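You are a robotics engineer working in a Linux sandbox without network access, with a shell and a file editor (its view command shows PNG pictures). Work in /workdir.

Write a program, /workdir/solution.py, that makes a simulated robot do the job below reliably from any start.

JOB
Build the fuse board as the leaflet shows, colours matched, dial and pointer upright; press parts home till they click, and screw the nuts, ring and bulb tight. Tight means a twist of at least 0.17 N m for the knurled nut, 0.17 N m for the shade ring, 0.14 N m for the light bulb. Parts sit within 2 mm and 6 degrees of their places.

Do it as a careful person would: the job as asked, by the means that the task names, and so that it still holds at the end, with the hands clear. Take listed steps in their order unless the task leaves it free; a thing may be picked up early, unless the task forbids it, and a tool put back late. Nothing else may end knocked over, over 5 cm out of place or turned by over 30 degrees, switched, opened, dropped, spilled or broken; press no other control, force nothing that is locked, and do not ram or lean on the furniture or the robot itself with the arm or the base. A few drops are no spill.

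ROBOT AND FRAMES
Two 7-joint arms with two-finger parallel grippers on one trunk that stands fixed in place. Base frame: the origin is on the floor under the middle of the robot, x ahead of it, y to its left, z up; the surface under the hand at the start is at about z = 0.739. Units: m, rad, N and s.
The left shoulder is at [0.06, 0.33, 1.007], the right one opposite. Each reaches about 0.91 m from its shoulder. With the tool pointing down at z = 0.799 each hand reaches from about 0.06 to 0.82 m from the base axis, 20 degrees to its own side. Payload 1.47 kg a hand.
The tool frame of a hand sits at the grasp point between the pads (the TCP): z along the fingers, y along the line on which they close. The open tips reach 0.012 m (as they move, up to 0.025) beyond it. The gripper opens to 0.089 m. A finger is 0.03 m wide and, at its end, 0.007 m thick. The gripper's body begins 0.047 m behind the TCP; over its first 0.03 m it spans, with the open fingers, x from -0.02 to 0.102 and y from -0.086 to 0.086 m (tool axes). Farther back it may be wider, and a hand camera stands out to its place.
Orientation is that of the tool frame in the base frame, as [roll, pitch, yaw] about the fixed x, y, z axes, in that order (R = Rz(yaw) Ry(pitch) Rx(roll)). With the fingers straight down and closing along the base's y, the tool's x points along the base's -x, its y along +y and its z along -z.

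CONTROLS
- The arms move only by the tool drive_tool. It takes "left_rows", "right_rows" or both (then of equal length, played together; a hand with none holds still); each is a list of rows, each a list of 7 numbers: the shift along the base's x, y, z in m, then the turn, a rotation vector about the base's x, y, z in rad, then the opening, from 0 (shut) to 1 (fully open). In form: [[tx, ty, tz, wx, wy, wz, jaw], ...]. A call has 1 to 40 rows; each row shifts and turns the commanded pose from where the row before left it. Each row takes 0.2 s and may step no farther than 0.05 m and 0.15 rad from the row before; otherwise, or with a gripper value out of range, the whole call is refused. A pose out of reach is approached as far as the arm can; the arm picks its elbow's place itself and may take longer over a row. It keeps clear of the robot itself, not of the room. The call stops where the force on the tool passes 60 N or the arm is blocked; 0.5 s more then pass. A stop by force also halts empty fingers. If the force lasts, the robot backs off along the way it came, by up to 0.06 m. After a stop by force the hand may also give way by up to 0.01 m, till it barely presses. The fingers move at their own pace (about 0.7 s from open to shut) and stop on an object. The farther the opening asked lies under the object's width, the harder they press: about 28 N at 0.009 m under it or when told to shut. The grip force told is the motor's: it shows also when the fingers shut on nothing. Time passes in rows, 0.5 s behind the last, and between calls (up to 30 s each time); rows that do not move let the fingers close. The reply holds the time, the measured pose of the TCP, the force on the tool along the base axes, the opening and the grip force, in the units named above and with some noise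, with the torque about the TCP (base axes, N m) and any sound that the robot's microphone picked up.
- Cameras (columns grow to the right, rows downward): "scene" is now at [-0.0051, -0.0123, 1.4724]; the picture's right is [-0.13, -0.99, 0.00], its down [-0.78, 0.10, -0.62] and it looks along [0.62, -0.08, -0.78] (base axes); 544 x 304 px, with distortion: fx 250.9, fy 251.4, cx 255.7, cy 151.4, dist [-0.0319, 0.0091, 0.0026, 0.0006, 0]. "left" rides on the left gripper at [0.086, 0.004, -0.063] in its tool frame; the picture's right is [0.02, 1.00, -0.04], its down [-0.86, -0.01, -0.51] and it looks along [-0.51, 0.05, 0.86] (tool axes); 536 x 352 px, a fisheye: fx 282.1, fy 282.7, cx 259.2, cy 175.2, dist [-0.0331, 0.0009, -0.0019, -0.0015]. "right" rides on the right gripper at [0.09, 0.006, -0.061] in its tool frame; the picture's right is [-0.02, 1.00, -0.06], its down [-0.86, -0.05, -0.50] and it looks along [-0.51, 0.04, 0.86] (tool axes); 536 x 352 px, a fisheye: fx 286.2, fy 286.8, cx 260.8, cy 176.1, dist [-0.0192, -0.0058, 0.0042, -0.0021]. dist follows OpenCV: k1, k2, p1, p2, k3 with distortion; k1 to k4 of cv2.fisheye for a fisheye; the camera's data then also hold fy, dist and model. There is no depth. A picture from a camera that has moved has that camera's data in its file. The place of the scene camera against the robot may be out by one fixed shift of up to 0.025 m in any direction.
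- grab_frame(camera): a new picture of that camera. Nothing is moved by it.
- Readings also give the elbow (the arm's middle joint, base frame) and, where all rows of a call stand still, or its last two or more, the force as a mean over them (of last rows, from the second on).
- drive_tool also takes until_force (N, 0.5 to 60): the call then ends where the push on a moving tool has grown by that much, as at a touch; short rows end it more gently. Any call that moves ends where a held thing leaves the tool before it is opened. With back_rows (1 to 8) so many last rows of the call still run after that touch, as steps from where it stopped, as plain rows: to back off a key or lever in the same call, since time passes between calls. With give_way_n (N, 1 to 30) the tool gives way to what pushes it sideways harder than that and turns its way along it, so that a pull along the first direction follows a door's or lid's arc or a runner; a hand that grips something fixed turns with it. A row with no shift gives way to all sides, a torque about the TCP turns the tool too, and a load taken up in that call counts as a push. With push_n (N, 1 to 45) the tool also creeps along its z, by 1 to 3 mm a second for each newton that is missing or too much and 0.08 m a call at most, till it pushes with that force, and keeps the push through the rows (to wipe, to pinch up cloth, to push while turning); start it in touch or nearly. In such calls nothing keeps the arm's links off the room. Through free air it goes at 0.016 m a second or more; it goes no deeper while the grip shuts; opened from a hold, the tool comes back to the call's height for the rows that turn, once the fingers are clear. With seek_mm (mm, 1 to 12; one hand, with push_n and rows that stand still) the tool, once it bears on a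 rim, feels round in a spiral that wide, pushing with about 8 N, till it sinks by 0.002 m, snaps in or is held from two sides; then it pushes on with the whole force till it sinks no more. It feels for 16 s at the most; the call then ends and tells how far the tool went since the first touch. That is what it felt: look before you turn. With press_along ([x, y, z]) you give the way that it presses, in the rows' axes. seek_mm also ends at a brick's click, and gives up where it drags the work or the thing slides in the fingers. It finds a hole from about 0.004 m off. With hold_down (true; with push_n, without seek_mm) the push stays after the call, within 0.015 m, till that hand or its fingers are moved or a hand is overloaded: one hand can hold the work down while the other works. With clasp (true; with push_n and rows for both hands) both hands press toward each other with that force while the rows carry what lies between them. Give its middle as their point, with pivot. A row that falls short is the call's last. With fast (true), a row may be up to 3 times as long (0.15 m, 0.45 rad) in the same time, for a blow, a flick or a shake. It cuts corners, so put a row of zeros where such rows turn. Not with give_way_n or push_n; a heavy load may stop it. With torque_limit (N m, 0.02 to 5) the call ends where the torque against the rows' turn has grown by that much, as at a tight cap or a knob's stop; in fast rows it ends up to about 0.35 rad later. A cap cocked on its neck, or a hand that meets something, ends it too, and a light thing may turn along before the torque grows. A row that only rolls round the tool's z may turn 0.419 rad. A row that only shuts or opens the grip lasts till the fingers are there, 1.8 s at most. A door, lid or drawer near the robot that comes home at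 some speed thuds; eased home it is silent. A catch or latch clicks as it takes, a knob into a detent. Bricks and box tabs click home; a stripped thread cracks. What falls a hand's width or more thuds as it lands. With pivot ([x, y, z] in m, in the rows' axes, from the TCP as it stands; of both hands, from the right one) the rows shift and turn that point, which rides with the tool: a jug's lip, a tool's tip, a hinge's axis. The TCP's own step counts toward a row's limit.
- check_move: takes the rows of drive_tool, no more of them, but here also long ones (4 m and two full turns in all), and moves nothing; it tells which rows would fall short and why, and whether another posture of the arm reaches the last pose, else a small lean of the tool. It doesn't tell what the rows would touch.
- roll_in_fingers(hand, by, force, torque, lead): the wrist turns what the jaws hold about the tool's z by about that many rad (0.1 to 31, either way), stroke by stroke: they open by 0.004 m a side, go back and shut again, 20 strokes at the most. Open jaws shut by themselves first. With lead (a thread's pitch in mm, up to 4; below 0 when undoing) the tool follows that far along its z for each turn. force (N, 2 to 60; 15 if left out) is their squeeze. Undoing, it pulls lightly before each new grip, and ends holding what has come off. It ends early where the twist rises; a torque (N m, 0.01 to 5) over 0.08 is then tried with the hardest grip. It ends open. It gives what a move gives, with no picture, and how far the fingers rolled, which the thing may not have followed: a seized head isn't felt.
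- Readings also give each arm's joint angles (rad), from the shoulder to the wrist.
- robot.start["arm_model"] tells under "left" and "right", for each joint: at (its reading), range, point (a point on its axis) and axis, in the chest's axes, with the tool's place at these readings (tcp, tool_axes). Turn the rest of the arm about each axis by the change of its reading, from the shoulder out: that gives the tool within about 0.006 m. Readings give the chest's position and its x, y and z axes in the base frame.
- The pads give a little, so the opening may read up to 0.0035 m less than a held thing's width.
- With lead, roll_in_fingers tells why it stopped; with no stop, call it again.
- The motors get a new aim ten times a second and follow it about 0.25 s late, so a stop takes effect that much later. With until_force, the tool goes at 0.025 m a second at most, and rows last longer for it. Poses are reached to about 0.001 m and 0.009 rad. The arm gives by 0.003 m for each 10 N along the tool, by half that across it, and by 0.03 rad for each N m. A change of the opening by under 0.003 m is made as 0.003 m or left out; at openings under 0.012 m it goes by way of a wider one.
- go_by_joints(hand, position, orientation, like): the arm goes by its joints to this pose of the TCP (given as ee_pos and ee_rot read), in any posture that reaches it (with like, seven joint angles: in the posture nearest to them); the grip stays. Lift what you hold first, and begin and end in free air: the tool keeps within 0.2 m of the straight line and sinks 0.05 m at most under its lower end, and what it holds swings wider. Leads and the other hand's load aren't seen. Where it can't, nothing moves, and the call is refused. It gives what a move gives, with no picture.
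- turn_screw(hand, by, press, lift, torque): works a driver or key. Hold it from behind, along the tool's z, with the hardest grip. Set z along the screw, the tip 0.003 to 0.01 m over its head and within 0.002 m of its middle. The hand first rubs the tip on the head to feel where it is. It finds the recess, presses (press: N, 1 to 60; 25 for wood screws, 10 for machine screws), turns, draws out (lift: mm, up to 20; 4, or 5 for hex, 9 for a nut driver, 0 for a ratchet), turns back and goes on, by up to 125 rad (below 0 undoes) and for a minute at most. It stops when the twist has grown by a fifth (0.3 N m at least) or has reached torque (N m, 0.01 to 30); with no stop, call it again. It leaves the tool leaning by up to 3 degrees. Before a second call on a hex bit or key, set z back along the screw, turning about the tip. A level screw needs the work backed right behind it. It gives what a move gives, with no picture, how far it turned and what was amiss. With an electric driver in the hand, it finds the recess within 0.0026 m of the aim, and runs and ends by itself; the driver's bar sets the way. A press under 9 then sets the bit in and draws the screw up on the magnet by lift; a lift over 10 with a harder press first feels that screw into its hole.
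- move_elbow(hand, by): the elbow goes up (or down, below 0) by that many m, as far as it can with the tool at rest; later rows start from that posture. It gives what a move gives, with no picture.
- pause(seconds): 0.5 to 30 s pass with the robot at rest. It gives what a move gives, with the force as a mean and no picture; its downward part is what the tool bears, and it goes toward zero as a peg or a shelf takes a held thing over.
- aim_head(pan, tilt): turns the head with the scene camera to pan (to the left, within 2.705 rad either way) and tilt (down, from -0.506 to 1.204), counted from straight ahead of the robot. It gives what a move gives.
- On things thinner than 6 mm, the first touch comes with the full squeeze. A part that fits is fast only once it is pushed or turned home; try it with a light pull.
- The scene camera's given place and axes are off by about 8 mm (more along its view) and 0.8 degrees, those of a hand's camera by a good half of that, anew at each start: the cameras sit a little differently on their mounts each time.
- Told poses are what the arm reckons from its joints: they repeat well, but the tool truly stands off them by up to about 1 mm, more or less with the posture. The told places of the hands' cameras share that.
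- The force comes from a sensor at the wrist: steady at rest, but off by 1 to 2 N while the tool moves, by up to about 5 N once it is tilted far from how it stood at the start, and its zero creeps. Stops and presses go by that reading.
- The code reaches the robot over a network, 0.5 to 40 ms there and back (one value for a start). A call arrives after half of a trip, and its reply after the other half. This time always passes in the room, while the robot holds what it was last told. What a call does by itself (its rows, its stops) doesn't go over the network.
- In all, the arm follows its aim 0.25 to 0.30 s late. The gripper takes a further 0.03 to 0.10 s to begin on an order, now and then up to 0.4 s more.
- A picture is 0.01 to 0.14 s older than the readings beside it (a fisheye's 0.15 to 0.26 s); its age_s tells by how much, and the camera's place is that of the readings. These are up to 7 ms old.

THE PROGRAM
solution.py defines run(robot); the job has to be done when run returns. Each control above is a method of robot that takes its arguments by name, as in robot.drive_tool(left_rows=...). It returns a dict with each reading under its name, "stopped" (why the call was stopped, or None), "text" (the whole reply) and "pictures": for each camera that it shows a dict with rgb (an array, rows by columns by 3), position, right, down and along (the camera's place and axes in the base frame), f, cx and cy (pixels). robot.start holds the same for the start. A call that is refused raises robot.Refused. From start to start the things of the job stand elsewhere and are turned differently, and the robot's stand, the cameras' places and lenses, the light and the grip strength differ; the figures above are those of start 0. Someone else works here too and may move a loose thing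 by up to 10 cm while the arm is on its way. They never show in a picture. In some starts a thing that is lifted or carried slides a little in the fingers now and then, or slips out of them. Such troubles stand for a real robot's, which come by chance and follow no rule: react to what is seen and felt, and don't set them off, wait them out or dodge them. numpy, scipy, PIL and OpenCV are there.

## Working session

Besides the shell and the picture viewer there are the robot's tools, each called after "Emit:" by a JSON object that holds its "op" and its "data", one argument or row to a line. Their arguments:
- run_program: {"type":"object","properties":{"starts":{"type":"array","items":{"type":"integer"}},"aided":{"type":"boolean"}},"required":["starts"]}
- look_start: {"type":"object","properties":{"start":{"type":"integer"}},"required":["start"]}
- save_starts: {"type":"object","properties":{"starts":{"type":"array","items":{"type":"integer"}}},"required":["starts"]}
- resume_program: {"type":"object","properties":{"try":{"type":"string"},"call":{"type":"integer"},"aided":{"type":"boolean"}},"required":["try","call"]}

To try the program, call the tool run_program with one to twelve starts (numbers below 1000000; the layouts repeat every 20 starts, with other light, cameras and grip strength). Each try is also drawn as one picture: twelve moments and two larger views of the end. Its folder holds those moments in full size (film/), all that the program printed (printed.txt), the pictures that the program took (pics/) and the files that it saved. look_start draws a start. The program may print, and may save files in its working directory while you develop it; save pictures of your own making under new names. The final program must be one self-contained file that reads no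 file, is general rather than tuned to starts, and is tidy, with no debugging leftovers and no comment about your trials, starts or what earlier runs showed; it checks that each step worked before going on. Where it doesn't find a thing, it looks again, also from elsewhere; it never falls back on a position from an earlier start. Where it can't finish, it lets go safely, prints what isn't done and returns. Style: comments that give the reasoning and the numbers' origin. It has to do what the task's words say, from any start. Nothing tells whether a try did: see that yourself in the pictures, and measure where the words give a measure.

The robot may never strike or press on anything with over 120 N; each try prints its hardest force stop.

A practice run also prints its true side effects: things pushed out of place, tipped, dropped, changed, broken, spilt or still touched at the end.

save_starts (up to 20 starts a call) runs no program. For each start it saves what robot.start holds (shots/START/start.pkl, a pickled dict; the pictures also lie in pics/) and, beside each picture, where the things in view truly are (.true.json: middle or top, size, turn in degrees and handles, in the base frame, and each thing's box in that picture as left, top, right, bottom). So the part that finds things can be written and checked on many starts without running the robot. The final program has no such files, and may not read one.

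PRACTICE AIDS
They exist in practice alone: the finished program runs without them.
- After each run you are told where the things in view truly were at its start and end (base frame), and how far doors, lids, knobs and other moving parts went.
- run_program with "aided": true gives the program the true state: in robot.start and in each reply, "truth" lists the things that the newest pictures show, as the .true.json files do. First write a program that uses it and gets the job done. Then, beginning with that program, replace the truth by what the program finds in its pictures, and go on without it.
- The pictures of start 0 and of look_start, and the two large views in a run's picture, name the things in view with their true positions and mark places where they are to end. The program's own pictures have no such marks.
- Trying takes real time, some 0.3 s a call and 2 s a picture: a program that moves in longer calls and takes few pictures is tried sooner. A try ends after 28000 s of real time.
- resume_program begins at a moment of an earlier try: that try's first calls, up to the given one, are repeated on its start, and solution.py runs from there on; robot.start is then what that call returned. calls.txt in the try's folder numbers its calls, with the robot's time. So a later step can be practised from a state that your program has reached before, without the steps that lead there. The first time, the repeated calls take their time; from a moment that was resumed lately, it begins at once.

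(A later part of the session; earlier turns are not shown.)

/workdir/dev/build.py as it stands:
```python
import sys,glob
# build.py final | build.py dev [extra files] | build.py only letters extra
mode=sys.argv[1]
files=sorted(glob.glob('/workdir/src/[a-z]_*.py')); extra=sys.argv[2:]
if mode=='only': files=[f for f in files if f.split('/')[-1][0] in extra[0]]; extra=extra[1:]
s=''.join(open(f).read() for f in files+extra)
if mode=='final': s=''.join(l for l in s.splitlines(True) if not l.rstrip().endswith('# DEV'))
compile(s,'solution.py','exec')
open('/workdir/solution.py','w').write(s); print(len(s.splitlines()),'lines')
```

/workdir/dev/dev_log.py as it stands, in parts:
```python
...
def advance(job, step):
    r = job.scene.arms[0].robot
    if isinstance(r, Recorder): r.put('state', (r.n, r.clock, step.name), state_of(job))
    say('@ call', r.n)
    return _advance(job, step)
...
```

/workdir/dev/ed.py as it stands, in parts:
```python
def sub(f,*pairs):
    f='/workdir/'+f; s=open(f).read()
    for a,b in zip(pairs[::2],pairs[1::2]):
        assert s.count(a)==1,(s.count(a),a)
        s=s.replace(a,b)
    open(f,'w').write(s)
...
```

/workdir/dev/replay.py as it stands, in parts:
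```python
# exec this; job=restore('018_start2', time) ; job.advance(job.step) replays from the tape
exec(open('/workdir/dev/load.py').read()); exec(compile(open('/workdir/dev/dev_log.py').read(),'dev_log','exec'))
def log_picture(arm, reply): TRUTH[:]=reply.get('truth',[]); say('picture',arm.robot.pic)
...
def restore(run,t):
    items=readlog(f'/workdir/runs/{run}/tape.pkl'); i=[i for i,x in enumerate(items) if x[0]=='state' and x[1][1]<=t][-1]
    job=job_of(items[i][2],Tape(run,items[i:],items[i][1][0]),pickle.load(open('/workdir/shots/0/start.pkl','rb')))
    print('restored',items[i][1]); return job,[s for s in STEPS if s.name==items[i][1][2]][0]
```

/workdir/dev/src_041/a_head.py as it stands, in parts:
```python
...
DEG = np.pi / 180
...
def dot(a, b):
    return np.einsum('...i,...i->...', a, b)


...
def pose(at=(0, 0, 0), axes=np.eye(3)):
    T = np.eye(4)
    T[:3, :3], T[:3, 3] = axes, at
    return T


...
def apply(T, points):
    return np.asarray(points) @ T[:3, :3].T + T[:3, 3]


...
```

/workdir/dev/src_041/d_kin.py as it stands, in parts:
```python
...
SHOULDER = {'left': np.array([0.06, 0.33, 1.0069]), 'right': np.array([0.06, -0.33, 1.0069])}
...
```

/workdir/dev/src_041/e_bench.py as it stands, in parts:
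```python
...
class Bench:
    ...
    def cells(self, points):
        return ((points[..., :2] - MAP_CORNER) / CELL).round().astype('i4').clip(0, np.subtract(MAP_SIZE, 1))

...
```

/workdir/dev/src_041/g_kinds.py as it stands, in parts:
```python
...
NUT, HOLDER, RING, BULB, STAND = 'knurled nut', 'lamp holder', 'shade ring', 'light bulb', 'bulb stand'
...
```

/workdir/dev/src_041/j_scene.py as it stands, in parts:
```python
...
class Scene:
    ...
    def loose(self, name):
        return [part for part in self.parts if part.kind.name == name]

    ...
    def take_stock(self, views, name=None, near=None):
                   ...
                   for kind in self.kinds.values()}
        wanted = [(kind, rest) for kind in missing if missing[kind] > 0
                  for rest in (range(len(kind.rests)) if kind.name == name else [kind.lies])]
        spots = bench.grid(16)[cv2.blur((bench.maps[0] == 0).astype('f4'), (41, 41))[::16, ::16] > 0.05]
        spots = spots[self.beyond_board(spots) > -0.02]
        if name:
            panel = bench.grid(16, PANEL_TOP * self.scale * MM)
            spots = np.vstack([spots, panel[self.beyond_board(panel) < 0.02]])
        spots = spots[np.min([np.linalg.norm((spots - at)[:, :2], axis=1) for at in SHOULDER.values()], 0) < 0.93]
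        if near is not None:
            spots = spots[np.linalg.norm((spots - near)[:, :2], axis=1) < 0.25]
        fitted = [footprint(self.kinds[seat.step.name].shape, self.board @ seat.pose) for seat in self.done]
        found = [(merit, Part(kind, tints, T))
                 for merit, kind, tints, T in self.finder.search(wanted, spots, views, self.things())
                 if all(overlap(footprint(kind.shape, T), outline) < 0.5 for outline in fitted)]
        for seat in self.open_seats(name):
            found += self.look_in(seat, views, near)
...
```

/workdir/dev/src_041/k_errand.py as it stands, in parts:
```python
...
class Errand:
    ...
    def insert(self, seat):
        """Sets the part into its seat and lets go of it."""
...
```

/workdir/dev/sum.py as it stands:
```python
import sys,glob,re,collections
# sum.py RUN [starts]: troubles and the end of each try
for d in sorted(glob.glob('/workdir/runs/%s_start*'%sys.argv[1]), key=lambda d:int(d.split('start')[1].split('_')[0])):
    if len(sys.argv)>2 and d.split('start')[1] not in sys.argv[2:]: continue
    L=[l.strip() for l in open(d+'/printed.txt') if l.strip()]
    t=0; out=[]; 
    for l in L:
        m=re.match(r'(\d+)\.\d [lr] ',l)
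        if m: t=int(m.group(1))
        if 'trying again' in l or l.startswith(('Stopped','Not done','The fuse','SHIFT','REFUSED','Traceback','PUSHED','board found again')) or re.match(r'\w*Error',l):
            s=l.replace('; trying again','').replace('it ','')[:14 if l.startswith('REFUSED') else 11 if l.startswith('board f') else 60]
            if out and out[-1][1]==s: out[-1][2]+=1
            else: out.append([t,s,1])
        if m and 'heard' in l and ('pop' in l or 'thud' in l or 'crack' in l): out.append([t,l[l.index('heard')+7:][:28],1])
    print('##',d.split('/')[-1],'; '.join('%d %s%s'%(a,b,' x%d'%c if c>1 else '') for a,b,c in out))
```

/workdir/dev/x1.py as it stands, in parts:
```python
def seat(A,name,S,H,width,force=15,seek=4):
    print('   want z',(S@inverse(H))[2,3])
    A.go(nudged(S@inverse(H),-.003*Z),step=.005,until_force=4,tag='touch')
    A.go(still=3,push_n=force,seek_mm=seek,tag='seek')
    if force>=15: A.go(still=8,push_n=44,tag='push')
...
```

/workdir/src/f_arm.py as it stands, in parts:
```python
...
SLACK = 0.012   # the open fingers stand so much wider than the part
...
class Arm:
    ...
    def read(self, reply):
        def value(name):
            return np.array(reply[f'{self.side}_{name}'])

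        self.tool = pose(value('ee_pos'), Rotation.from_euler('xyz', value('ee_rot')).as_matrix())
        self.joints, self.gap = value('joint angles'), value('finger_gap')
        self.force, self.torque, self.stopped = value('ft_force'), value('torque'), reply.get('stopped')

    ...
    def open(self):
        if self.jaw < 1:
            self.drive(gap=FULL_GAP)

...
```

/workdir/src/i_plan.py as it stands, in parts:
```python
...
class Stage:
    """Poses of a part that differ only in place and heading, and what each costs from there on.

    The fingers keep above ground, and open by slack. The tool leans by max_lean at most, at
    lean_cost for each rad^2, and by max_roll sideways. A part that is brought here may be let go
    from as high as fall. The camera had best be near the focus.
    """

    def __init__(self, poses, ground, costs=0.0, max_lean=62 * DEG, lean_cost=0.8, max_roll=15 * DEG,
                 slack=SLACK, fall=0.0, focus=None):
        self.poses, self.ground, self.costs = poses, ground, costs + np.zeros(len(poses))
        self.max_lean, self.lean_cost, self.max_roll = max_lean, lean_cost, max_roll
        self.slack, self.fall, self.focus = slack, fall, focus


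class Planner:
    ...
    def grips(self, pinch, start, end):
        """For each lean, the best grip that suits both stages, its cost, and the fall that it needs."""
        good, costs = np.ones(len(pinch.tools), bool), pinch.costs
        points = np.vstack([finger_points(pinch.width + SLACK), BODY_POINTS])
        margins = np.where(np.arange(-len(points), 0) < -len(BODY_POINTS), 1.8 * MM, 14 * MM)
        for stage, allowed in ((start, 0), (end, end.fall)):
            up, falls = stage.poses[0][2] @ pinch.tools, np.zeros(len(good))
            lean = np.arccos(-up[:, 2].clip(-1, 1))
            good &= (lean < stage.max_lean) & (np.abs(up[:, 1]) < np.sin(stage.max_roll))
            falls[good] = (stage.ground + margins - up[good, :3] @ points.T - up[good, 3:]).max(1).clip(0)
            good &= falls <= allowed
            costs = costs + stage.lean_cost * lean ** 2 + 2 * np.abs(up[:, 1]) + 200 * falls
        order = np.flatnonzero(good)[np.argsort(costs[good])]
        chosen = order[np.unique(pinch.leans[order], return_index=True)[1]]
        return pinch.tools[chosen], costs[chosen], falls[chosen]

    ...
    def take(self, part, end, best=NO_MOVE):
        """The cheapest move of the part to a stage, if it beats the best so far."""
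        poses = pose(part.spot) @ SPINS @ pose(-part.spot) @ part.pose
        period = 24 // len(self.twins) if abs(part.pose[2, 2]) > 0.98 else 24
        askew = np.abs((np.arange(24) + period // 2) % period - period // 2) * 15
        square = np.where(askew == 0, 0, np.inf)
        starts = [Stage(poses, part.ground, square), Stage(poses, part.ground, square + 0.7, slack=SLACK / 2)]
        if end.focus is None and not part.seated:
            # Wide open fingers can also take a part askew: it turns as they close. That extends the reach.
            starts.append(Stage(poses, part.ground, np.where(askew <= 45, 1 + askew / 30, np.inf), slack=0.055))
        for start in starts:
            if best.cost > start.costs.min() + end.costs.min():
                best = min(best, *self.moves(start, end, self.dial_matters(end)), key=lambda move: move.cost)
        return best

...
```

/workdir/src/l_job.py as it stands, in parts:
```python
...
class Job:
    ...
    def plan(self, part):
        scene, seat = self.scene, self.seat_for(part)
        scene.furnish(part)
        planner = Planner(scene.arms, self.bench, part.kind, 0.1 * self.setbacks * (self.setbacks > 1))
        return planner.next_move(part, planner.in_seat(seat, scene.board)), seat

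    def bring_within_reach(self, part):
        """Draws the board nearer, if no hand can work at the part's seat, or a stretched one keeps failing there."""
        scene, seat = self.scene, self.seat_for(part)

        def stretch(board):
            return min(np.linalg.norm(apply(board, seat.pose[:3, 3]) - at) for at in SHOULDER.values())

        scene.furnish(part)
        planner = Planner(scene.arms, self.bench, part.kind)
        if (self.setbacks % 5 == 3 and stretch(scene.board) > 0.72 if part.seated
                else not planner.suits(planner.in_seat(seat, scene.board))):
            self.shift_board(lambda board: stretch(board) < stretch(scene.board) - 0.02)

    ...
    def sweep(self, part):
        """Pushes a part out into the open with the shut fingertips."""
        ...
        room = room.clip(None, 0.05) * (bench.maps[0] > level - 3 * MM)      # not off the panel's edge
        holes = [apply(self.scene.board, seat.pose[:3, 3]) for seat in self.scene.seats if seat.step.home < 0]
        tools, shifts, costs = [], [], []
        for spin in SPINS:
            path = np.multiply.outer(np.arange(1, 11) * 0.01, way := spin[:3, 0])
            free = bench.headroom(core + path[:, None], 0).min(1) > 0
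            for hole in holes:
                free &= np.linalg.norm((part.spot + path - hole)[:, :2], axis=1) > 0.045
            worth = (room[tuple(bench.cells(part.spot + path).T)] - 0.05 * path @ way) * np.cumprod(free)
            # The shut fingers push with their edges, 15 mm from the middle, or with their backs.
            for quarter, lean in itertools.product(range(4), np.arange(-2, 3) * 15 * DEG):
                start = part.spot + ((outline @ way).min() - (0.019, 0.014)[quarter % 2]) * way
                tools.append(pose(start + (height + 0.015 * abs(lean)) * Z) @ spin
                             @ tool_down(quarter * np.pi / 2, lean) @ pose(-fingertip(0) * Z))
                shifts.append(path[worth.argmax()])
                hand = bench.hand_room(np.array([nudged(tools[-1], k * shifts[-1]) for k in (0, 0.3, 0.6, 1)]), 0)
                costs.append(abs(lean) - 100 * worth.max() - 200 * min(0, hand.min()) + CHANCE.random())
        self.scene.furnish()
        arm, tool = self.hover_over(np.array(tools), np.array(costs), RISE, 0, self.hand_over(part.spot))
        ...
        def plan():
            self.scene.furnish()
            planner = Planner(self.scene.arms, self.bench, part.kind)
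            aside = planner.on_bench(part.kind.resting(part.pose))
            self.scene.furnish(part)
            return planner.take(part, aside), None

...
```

```bash
cd /workdir && cat > /tmp/e3.py <<'E'
import sys; sys.path.insert(0,'/workdir/dev')
from ed import *
sub('src/i_plan.py',
 """    from as high as fall. The camera had best be near the focus.
""", """    from as high as fall. The camera had best be near the focus. shy favours the grips for which
    the hand has to reach least far.
""",
 "slack=SLACK, fall=0.0, focus=None):", "slack=SLACK, fall=0.0, focus=None, shy=0):",
 "        self.slack, self.fall, self.focus = slack, fall, focus\n", "        self.slack, self.fall, self.focus, self.shy = slack, fall, focus, shy\n",
 """        order = np.flatnonzero(good)[np.argsort(costs[good])]
""", """        level = start.poses[0][:2, :3] @ pinch.tools[good, :3]
        order = np.flatnonzero(good)[np.argsort(costs[good] + start.shy * dot(level[..., 2], level[..., 3]))]
""",
 """            starts.append(Stage(poses, part.ground, np.where(askew <= 45, 1 + askew / 30, np.inf), slack=0.055))
""", """            costs = np.where(askew <= 45, 1 + askew / 30, np.inf)
            starts += [Stage(poses, part.ground, costs + more, slack=0.055, shy=shy)
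                       for more, shy in ((0, 0), (1.5, 100), (2.5, 400))]
""")
E
python3 /tmp/e3.py; cat dev/load.py; cat > /tmp/t5.py <<'E'
exec(open('/workdir/dev/replay.py').read())
job,step=restore('041_start61',1745); sc=job.scene; b=sc.bench
p=sc.loose(BULB)[0]; print(p.spot, p.pose)
t=time.time(); m,_=job.plan(p); print(time.time()-t, m.cost, m.arm and m.arm.side); print(m.pick, m.drop, m.held, m.width, m.opening)
E
python3 dev/build.py dev dev/dev_log.py; python3 /tmp/t5.py
```

```text
import os
os.environ['OPENBLAS_NUM_THREADS']='1'
import glob,pickle,sys,time,json
for _f in sorted(glob.glob('/workdir/src/[a-y]_*.py')): exec(compile(open(_f).read(),_f,'exec'))
np.set_printoptions(precision=4,suppress=True,linewidth=160)
def overlay(view,items,k=3,crop=None,size=None,mask=False):
    im=view.rgb[...,::-1].copy(); im=(255*(im/255)**.75).astype('u1')
    if mask: im[view.valid==0,2]=120
    x0=y0=0
    if crop is not None:
        c=view.project(crop[0]); h=int(crop[1]*view.focal[0]/np.linalg.norm(crop[0]-view.eye))+2
        x0,y0=int(c[0])-h,int(c[1])-h; k=size/(2*h)
        im=cv2.warpAffine(im,np.array([[1,0,-x0],[0,1,-y0]],float),(2*h,2*h)); im=cv2.resize(im,(size,size),interpolation=cv2.INTER_CUBIC)
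    else: im=cv2.resize(im,None,fx=k,fy=k,interpolation=cv2.INTER_CUBIC)
    for sh,T in items:
        for p in view.project(view.outline(sh,T)[0]):
            x,y=((p-(x0,y0)+.5)*k-.5).round().astype(int); cv2.circle(im,(int(x),int(y)),1 if k>2.5 else 0,(0,255,0),-1)
    return im[::-1,::-1].copy()
def sheet(ims,cols,out='/workdir/v/a.png'):
    h=max(i.shape[0] for i in ims); w=max(i.shape[1] for i in ims)
    M=np.zeros((-(-len(ims)//cols)*h,cols*w,3),np.uint8)
    for k,i in enumerate(ims): M[k//cols*h:k//cols*h+i.shape[0],k%cols*w:k%cols*w+i.shape[1]]=i if i.ndim==3 else i[...,None]
    cv2.imwrite(out,M)
def toolpose(rep,n): return pose(rep[n+'_ee_pos'],Rotation.from_euler('xyz',rep[n+'_ee_rot']).as_matrix())
def readlog(path):
    out=[]
    with open(path,'rb') as f:
        while True:
            try: out.append(pickle.load(f))
            except EOFError: return out
def mkview(item):
    side,g,r,err=item; v=View(g['pictures'][side],side,toolpose(r,side),r[side+'_finger_gap'],err); v.truth=g.get('truth',[]); return v
def survey(s):
    L=readlog(glob.glob(f'/workdir/runs/00[89]_start{s}/log.pkl')[0]); vs=[mkview(i) for i in L]; tr={}
    for v in vs:
        for t in v.truth: tr[t['name'],tuple(np.round(t['centre'],2))]=t
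    b=[t for t in tr.values() if t['name']=='fuse board'][0]
    return vs,list(tr.values()),pose((*b['centre'][:2],b['foot_top_z'][0]))@turn(b['yaw']*DEG*Z),(b['size'][0]+b['size'][1])/.55
2632 lines
restored (1157, 1741.1, 'light bulb')
[ 0.9348 -0.3068  0.7363] [[ 0.0051 -0.9997  0.0238  0.934 ]
 [ 0.2078  0.0244  0.9779 -0.3428]
 [-0.9781  0.      0.2079  0.7483]
 [ 0.      0.      0.      1.    ]]
0.38372230529785156 8.340872723952645 right
[[ 0.7033 -0.0238  0.7105  0.9217]
 [-0.1642 -0.9779  0.1297 -0.3092]
 [ 0.6917 -0.2079 -0.6917  0.7687]
 [ 0.      0.      0.      1.    ]] [[ 0.147   0.9781 -0.147   0.3352]
 [ 0.7071 -0.      0.7071 -0.013 ]
 [ 0.6917 -0.2079 -0.6917  0.7687]
 [ 0.      0.      0.      1.    ]] [[-0.7071 -0.7071  0.     -0.    ]
 [ 0.      0.     -1.      0.0368]
 [ 0.7071 -0.7071  0.      0.0184]
 [ 0.      0.      0.      1.    ]] 0.07364170171109048 0.089
```

```bash
cd /workdir && cat > /tmp/e4.py <<'E'
import sys; sys.path.insert(0,'/workdir/dev')
from ed import *
sub('src/l_job.py',
 """            worth = (room[tuple(bench.cells(part.spot + path).T)] - 0.05 * path @ way) * np.cumprod(free)
""", """            worth = np.cumprod(free) * (1 + room[tuple(bench.cells(part.spot + path).T)] - 0.05 * path @ way
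                                        - remoteness(part.spot + path).clip(0.75))
""",
 "itertools.product(range(4), np.arange(-2, 3) * 15 * DEG)", "itertools.product(range(4), np.arange(-3, 4) * 15 * DEG)",
 """        def stretch(board):
            return min(np.linalg.norm(apply(board, seat.pose[:3, 3]) - at) for at in SHOULDER.values())
""", """        def stretch(board):
            return remoteness(apply(board, seat.pose[:3, 3]))
""",
 "stretch(scene.board) > 0.72", "stretch(scene.board) > 0.67")
sub('src/j_scene.py',
 "spots[np.min([np.linalg.norm((spots - at)[:, :2], axis=1) for at in SHOULDER.values()], 0) < 0.93]", "spots[remoteness(spots) < 0.95]")
E
python3 /tmp/e4.py; sed -n 1,40p src/d_kin.py; cat dev/only.py
```

```text
# ---------------------------------------------------------------------------------------------
# The arms' geometry. The link lengths are those of robot.start["arm_model"] with all joints at
# zero; the left arm counts every other joint the opposite way.

SHOULDER = {'left': np.array([0.06, 0.33, 1.0069]), 'right': np.array([0.06, -0.33, 1.0069])}
JOINT_SIGN = {'left': np.array([-1, 1, -1, 1, -1, 1, -1]), 'right': np.ones(7)}
JOINT_LOW = np.array([-3.054, -2.024, -3.054, -0.052, -3.054, -1.658, -3.054])
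JOINT_HIGH = np.array([3.054, 2.059, 3.054, 3.159, 3.054, 3.106, 3.054])
UPPER_ARM, FOREARM = np.array([0.0525, 0, 0.293]), np.array([-0.0775, 0, 0.3425])
WRIST_TO_TCP = np.array([-0.076, 0, 0.2469])
LONGEST_STRETCH = 0.646     # shoulder to wrist; 0.649 is dead straight


def hinge(axis, angles):
    """A stack of turns about y (axis 1) or z (axis 2)."""
    i, j = (axis + 1) % 3, (axis + 2) % 3
    T = np.tile(np.eye(4), (len(angles), 1, 1))
    T[:, i, i] = T[:, j, j] = np.cos(angles)
    T[:, j, i], T[:, i, j] = np.sin(angles), -np.sin(angles)
    return T


def link_frames(side, joints):
    """Frames of the elbow, the wrist and the tool for each row of joint angles."""
    q = (np.atleast_2d(joints) * JOINT_SIGN[side]).T
    elbow = (pose(SHOULDER[side]) @ hinge(2, q[0]) @ hinge(1, q[1]) @ hinge(2, q[2])
             @ pose(UPPER_ARM) @ hinge(1, q[3]))
    wrist = elbow @ pose(FOREARM) @ hinge(2, q[4]) @ hinge(1, q[5])
    return elbow, wrist, wrist @ pose(WRIST_TO_TCP) @ hinge(2, q[6] + np.pi)


def within_limits(angles):
    return ((angles > JOINT_LOW + 0.1) & (angles < JOINT_HIGH - 0.1)).all(1)


def joint_angles(side, tools, swivel=0.0, bend=1):
    """Joint angles (NaN if there are none) for a stack of tool poses.


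ONLY = (HOLDER, RING, BULB)
_build = Job.build
def _only(self):
    self.scene.seats = [s for s in self.scene.seats if s.step.name in ONLY]
    _build(self)
Job.build = _only
STEPS = STEPS[-3:] + STEPS[:-3]
```

```bash
cd /workdir && cat > /tmp/e5.py <<'E'
import sys; sys.path.insert(0,'/workdir/dev')
from ed import *
sub('src/d_kin.py', '''def hinge(axis, angles):''', '''def remoteness(points):
    """The level distance from the nearer shoulder."""
    return np.min([np.linalg.norm((points - at)[..., :2], axis=-1) for at in SHOULDER.values()], 0)


def hinge(axis, angles):''')
E
python3 /tmp/e5.py; python3 dev/build.py dev dev/dev_log.py dev/only.py; cat > /tmp/t6.py <<'E'
exec(open('/workdir/dev/replay.py').read())
job,step=restore('041_start61',1745); sc=job.scene; b=sc.bench
p=sc.loose(BULB)[0]
try: job.sweep(p)
except Exception as e: print(repr(e))
job,step=restore('041_start64',300)
try: job.advance(step)
except Exception as e: print(repr(e))
E
python3 /tmp/t6.py | cut -c1-150 | tail -12
```

```text
2646 lines
 337.8 r drive until_force=4 d=[0.5, -0.3, -11.5] [692.4, -65.3, 837.2] F [-0.1, 0.6, 0.4] g0.0 stopped in row 5 (right hand): FORCE
 338.8 r drive d=[-2.5, -1.0, -6.0] [691.5, -65.6, 837.0] F [1.1, 1.7, 6.2] g0.0 
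 339.7 r drive d=[-1.9, -0.5, -6.0] [691.2, -65.6, 836.9] F [1.7, 1.1, 12.0] g0.0 
 340.7 r drive d=[-1.6, -0.8, -6.0] [691.1, -65.6, 836.8] F [-0.1, 0.5, 19.6] g0.0 
 341.7 r drive d=[-2.5, -1.1, -6.0] [690.8, -65.7, 836.6] F [0.2, 0.5, 25.7] g0.0 
 342.6 r drive d=[-2.3, -1.1, -6.0] [690.3, -65.9, 836.3] F [0.8, 0.9, 30.1] g0.0 
 343.9 r drive d=[-5.4, -2.4, -17.9] [691.0, -65.9, 836.1] F [-2.2, -0.1, 2.7] g0.0 stopped in row 1 (right hand): the arm was blocked heard: snap
 344.6 r drive d=[-0.3, -0.1, 1.3] [691.0, -65.9, 836.1] F [0.0, 0.7, 0.6] g0.0 
 345.9 r drive until_force=4 d=[1.4, 0.0, -6.7] [691.1, -66.2, 836.0] F [-0.3, 0.1, 0.5] g0.0 stopped in row 4 (right hand): FORCE
    PRESS pilot lamp lean 0 touch 3.8 end 2.6 0
 347.1 r drive d=[0.0, 0.0, 58.8] [690.6, -66.4, 893.5] F [-0.5, 0.0, -0.5] g0.0 
    fastened pilot lamp red
```

Emit:
{"op": "run_program", "data": {
  "starts": [61,66],
  "aided": true
}}

```text
start 61: the program ran to its end; ended at 528 s after 460 calls; force stops 0; side effects: none; picture: runs/042_start61/film.png
truly, at the start (base frame, m): fuse board middle [0.624, 0.03, 0.772], turned -79.0 degrees; neutral block middle [0.388, -0.012, 0.746], turned 41.0 degrees; brass link middle [0.445, -0.11, 0.743], turned -175.0 degrees; yellow-marked fuse base middle [0.579, 0.359, 0.751], turned 0.0 degrees; yellow-marked fuse carrier middle [0.507, -0.351, 0.75], turned -119.0 degrees; pilot lamp middle [0.762, 0.25, 0.751], turned -44.0 degrees; red-marked fuse base middle [0.357, 0.338, 0.751], turned 130.0 degrees; red-marked fuse carrier middle [0.797, 0.344, 0.75], turned -107.0 degrees; pilot lamp middle [0.477, 0.356, 0.751], turned -19.0 degrees; blue-marked fuse base middle [0.751, 0.418, 0.751], turned 72.0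 degrees; blue-marked fuse carrier middle [0.852, -0.44, 0.75], turned -98.0 degrees; pilot lamp middle [0.522, 0.247, 0.751], turned 92.0 degrees; voltmeter middle [0.656, 0.262, 0.754], turned -103.0 degrees; selector knob middle [0.569, -0.272, 0.748], turned -113.0 degrees; cable bush middle [0.705, -0.269, 0.748], turned 26.0 degrees; cable bush middle [0.37, -0.316, 0.748], turned 128.0 degrees
truly, at the end (base frame, m): fuse board middle [0.624, 0.03, 0.772], turned -79.0 degrees; neutral block middle [0.388, -0.012, 0.746], turned 41.0 degrees; brass link middle [0.445, -0.11, 0.743], turned -175.0 degrees; yellow-marked fuse base middle [0.579, 0.359, 0.751], turned 0.0 degrees; yellow-marked fuse carrier middle [0.507, -0.351, 0.75], turned -119.0 degrees; pilot lamp middle [0.762, 0.25, 0.751], turned -44.0 degrees; red-marked fuse base middle [0.357, 0.338, 0.751], turned 130.0 degrees; pilot lamp middle [0.477, 0.356, 0.751], turned -19.0 degrees; blue-marked fuse base middle [0.751, 0.418, 0.751], turned 72.0 degrees; blue-marked fuse carrier middle [0.852, -0.44, 0.75], turned -98.0 degrees; pilot lamp middle [0.522, 0.247, 0.751], turned 92.0 degrees; voltmeter middle [0.656, 0.262, 0.754], turned -103.0 degrees; selector knob middle [0.569, -0.272, 0.748], turned -113.0 degrees; cable bush middle [0.705, -0.269, 0.748], turned 26.0 degrees; cable bush middle [0.37, -0.316, 0.748], turned 128.0 degrees; knurled nut middle [0.536, -0.205, 0.746], turned 26.0 degrees

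start 66: the program ran to its end; ended at 782 s after 688 calls; force stops 0; side effects: none; picture: runs/042_start66/film.png
truly, at the start (base frame, m): fuse board middle [0.669, 0.057, 0.777], turned -77.0 degrees; neutral block middle [0.571, 0.408, 0.753], turned 45.0 degrees; brass link middle [0.642, -0.15, 0.75], turned 120.0 degrees; yellow-marked fuse base middle [0.619, 0.283, 0.757], turned 46.0 degrees; yellow-marked fuse carrier middle [0.506, 0.095, 0.756], turned 12.0 degrees; pilot lamp middle [0.828, -0.024, 0.757], turned -91.0 degrees; red-marked fuse base middle [0.664, 0.534, 0.757], turned -1.0 degrees; red-marked fuse carrier middle [0.44, 0.23, 0.756], turned -54.0 degrees; pilot lamp middle [0.461, 0.174, 0.757], turned 88.0 degrees; blue-marked fuse base middle [0.415, -0.066, 0.757], turned -30.0 degrees; blue-marked fuse carrier middle [0.734, 0.342, 0.756], turned -118.0 degrees; pilot lamp middle [0.483, 0.406, 0.757], turned 18.0 degrees; voltmeter middle [0.804, 0.405, 0.76], turned 176.0 degrees; selector knob middle [0.723, -0.364, 0.755], turned 54.0 degrees; cable bush middle [0.749, -0.179, 0.754], turned -122.0 degrees; cable bush middle [0.509, -0.324, 0.754], turned -122.0 degrees
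truly, at the end (base frame, m): fuse board middle [0.671, 0.055, 0.777], turned -77.0 degrees; neutral block middle [0.571, 0.408, 0.753], turned 45.0 degrees; brass link middle [0.642, -0.15, 0.75], turned 120.0 degrees; yellow-marked fuse base middle [0.619, 0.283, 0.757], turned 46.0 degrees; yellow-marked fuse carrier middle [0.506, 0.095, 0.756], turned 12.0 degrees; pilot lamp middle [0.828, -0.024, 0.757], turned -91.0 degrees; red-marked fuse base middle [0.664, 0.534, 0.757], turned -1.0 degrees; red-marked fuse carrier middle [0.44, 0.23, 0.756], turned -54.0 degrees; pilot lamp middle [0.461, 0.174, 0.757], turned 88.0 degrees; blue-marked fuse base middle [0.415, -0.066, 0.757], turned -30.0 degrees; blue-marked fuse carrier middle [0.734, 0.342, 0.756], turned -118.0 degrees; pilot lamp middle [0.483, 0.406, 0.757], turned 18.0 degrees; voltmeter middle [0.804, 0.405, 0.76], turned 176.0 degrees; selector knob middle [0.723, -0.364, 0.755], turned 54.0 degrees; cable bush middle [0.749, -0.179, 0.754], turned -122.0 degrees; cable bush middle [0.509, -0.324, 0.754], turned -122.0 degrees
```

```bash
cd /workdir && python3 dev/sum.py 042; grep -E "^    (plan|PRESS|found light|set down|twists|confirm)|trying" runs/042_start61/printed.txt | cut -c1-200; echo; grep -E "^    (PRESS|twists|MEND)|trying|heard" runs/042_start66/printed.txt | cut -c1-200
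```

```text
## 042_start61 524 The fuse board is built.
## 042_start66 386 shade ring: did not go home; 778 The fuse board is built.
    found light bulb [ 0.9346 -0.3073  0.7362] 0.81 tilt 78
    plan 0.27 right lean -8>-8 w32.4 o44.4 True [ 0.7054 -0.0765  0.8231] None
    confirm lamp holder 0.86 [0.91 0.84 0.99] rivals [('0.86', 0), ('0.59', 109), ('0.53', 42)] moved [0.3 0.3] 
    plan 0.19 right lean -8>-8 w32.4 o44.4 True [ 0.7054 -0.0765  0.8231] None
    PRESS lamp holder lean 0 touch 1.5 end 0.5 0
    plan 0.47 right lean -8>-8 w42.8 o54.8 True [ 0.7058 -0.0766  0.8131] None
    confirm shade ring 0.54 [0.47 0.65 0.92] rivals [('0.42', 0), ('0.37', 90)] moved [-0.  -0.8] 
    plan 0.47 right lean -8>-8 w42.8 o54.8 True [ 0.7058 -0.0766  0.8131] None
    PRESS shade ring lean 0 touch 5.4 end 5.4 0
    twists [0.02 0.02 0.02 0.02 0.03 0.02 0.03 0.02 0.02 0.02 0.02]
    PRESS shade ring lean 0 touch 1.6 end 1.6 0
    twists [0.1  0.13 0.13 0.14 0.16 0.15 0.16 0.16 0.18 0.18 0.19 0.2  0.21 0.21 0.21 0.22 0.23 0.23 0.23 0.23 0.22 0.22 0.22 0.22 0.23 0.52 0.5 ]
    PRESS shade ring lean 0 touch 0.2 end 0.2 0
    plan 8.25 right lean 46>46 w73.7 o89.0 False [0.3802 0.127  0.7686] None
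    confirm light bulb 0.76 [0.95 0.62 1.  ] rivals [('0.76', 78), ('0.57', 0)] moved [-0.7  0.5] 
    plan 8.19 right lean 46>46 w73.7 o89.0 False [0.3802 0.127  0.7686] None
    set down at -0.4
    plan 0.74 right lean 33>-45 w45.3 o57.3 True [ 0.7    -0.0702  0.8579] None
    confirm light bulb 0.27 [0.53 0.15 0.72] rivals [('0.77', 78), ('0.37', 0)] moved [-0.7 -8.3] 
    plan 0.67 right lean 33>-45 w45.3 o57.3 True [ 0.7    -0.0702  0.8579] None
    PRESS light bulb lean 8 touch 8.4 end 8.4 0
    twists [0.08 0.09 0.1  0.12 0.11 0.13 0.1  0.14 0.15 0.16 0.15 0.15 0.16 0.15 0.16 0.15 0.15 0.15 0.27 0.28]
    PRESS light bulb lean 8 touch 0.0 end 0.0 0

 134.4 r drive d=[-6.3, -2.4, -23.8] [744.3, -46.1, 846.5] F [-3.5, -0.6, 2.3] g0.0 stopped in row 1 (right hand): the arm was blocked heard: snap
    PRESS lamp holder lean 16 touch 1.6 end 0.5 0
    PRESS shade ring lean 16 touch 4.6 end 4.6 0
    twists [0.03 0.02 0.03 0.02 0.03 0.03 0.04 0.03 0.04 0.03 0.03]
    PRESS shade ring lean 16 touch 4.1 end 4.1 0
    twists [0.04 0.04 0.04 0.04 0.04 0.04 0.05 0.05 0.05 0.05 0.04]
    PRESS shade ring lean 16 touch 3.3 end 3.3 0
    twists [0.04 0.04 0.04 0.04 0.05 0.04 0.04 0.03 0.03 0.04 0.04]
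    PRESS shade ring lean 16 touch 2.7 end 2.7 0
shade ring: it did not go home; trying again
    PRESS shade ring lean 16 touch 2.6 end 2.6 0
    twists [0.05 0.05 0.04 0.05 0.06 0.06 0.06 0.05 0.05 0.05 0.06]
    PRESS shade ring lean 16 touch 1.7 end 1.7 0
    twists [0.12 0.18 0.18 0.17 0.19 0.19 0.18 0.22 0.19 0.22 0.24 0.21 0.23 0.23]
    PRESS shade ring lean 16 touch 0.4 end 0.4 0
    PRESS light bulb lean 16 touch 7.7 end 7.7 0
    twists [0.06 0.09 0.1  0.1  0.12 0.12 0.12 0.11 0.11 0.11 0.12 0.12 0.15 0.13 0.15 0.15 0.15 0.35 0.28]
    PRESS light bulb lean 16 touch 0.2 end 0.2 0
```

```bash
cd /workdir && python3 dev/build.py dev dev/dev_log.py && rm -rf dev/src_043 && cp -r src dev/src_043 && df -h /workdir | tail -1 && du -sh runs
```

```text
2638 lines
/dev/vda        252G  7.5G   74G  10% /
5.9G	runs
```

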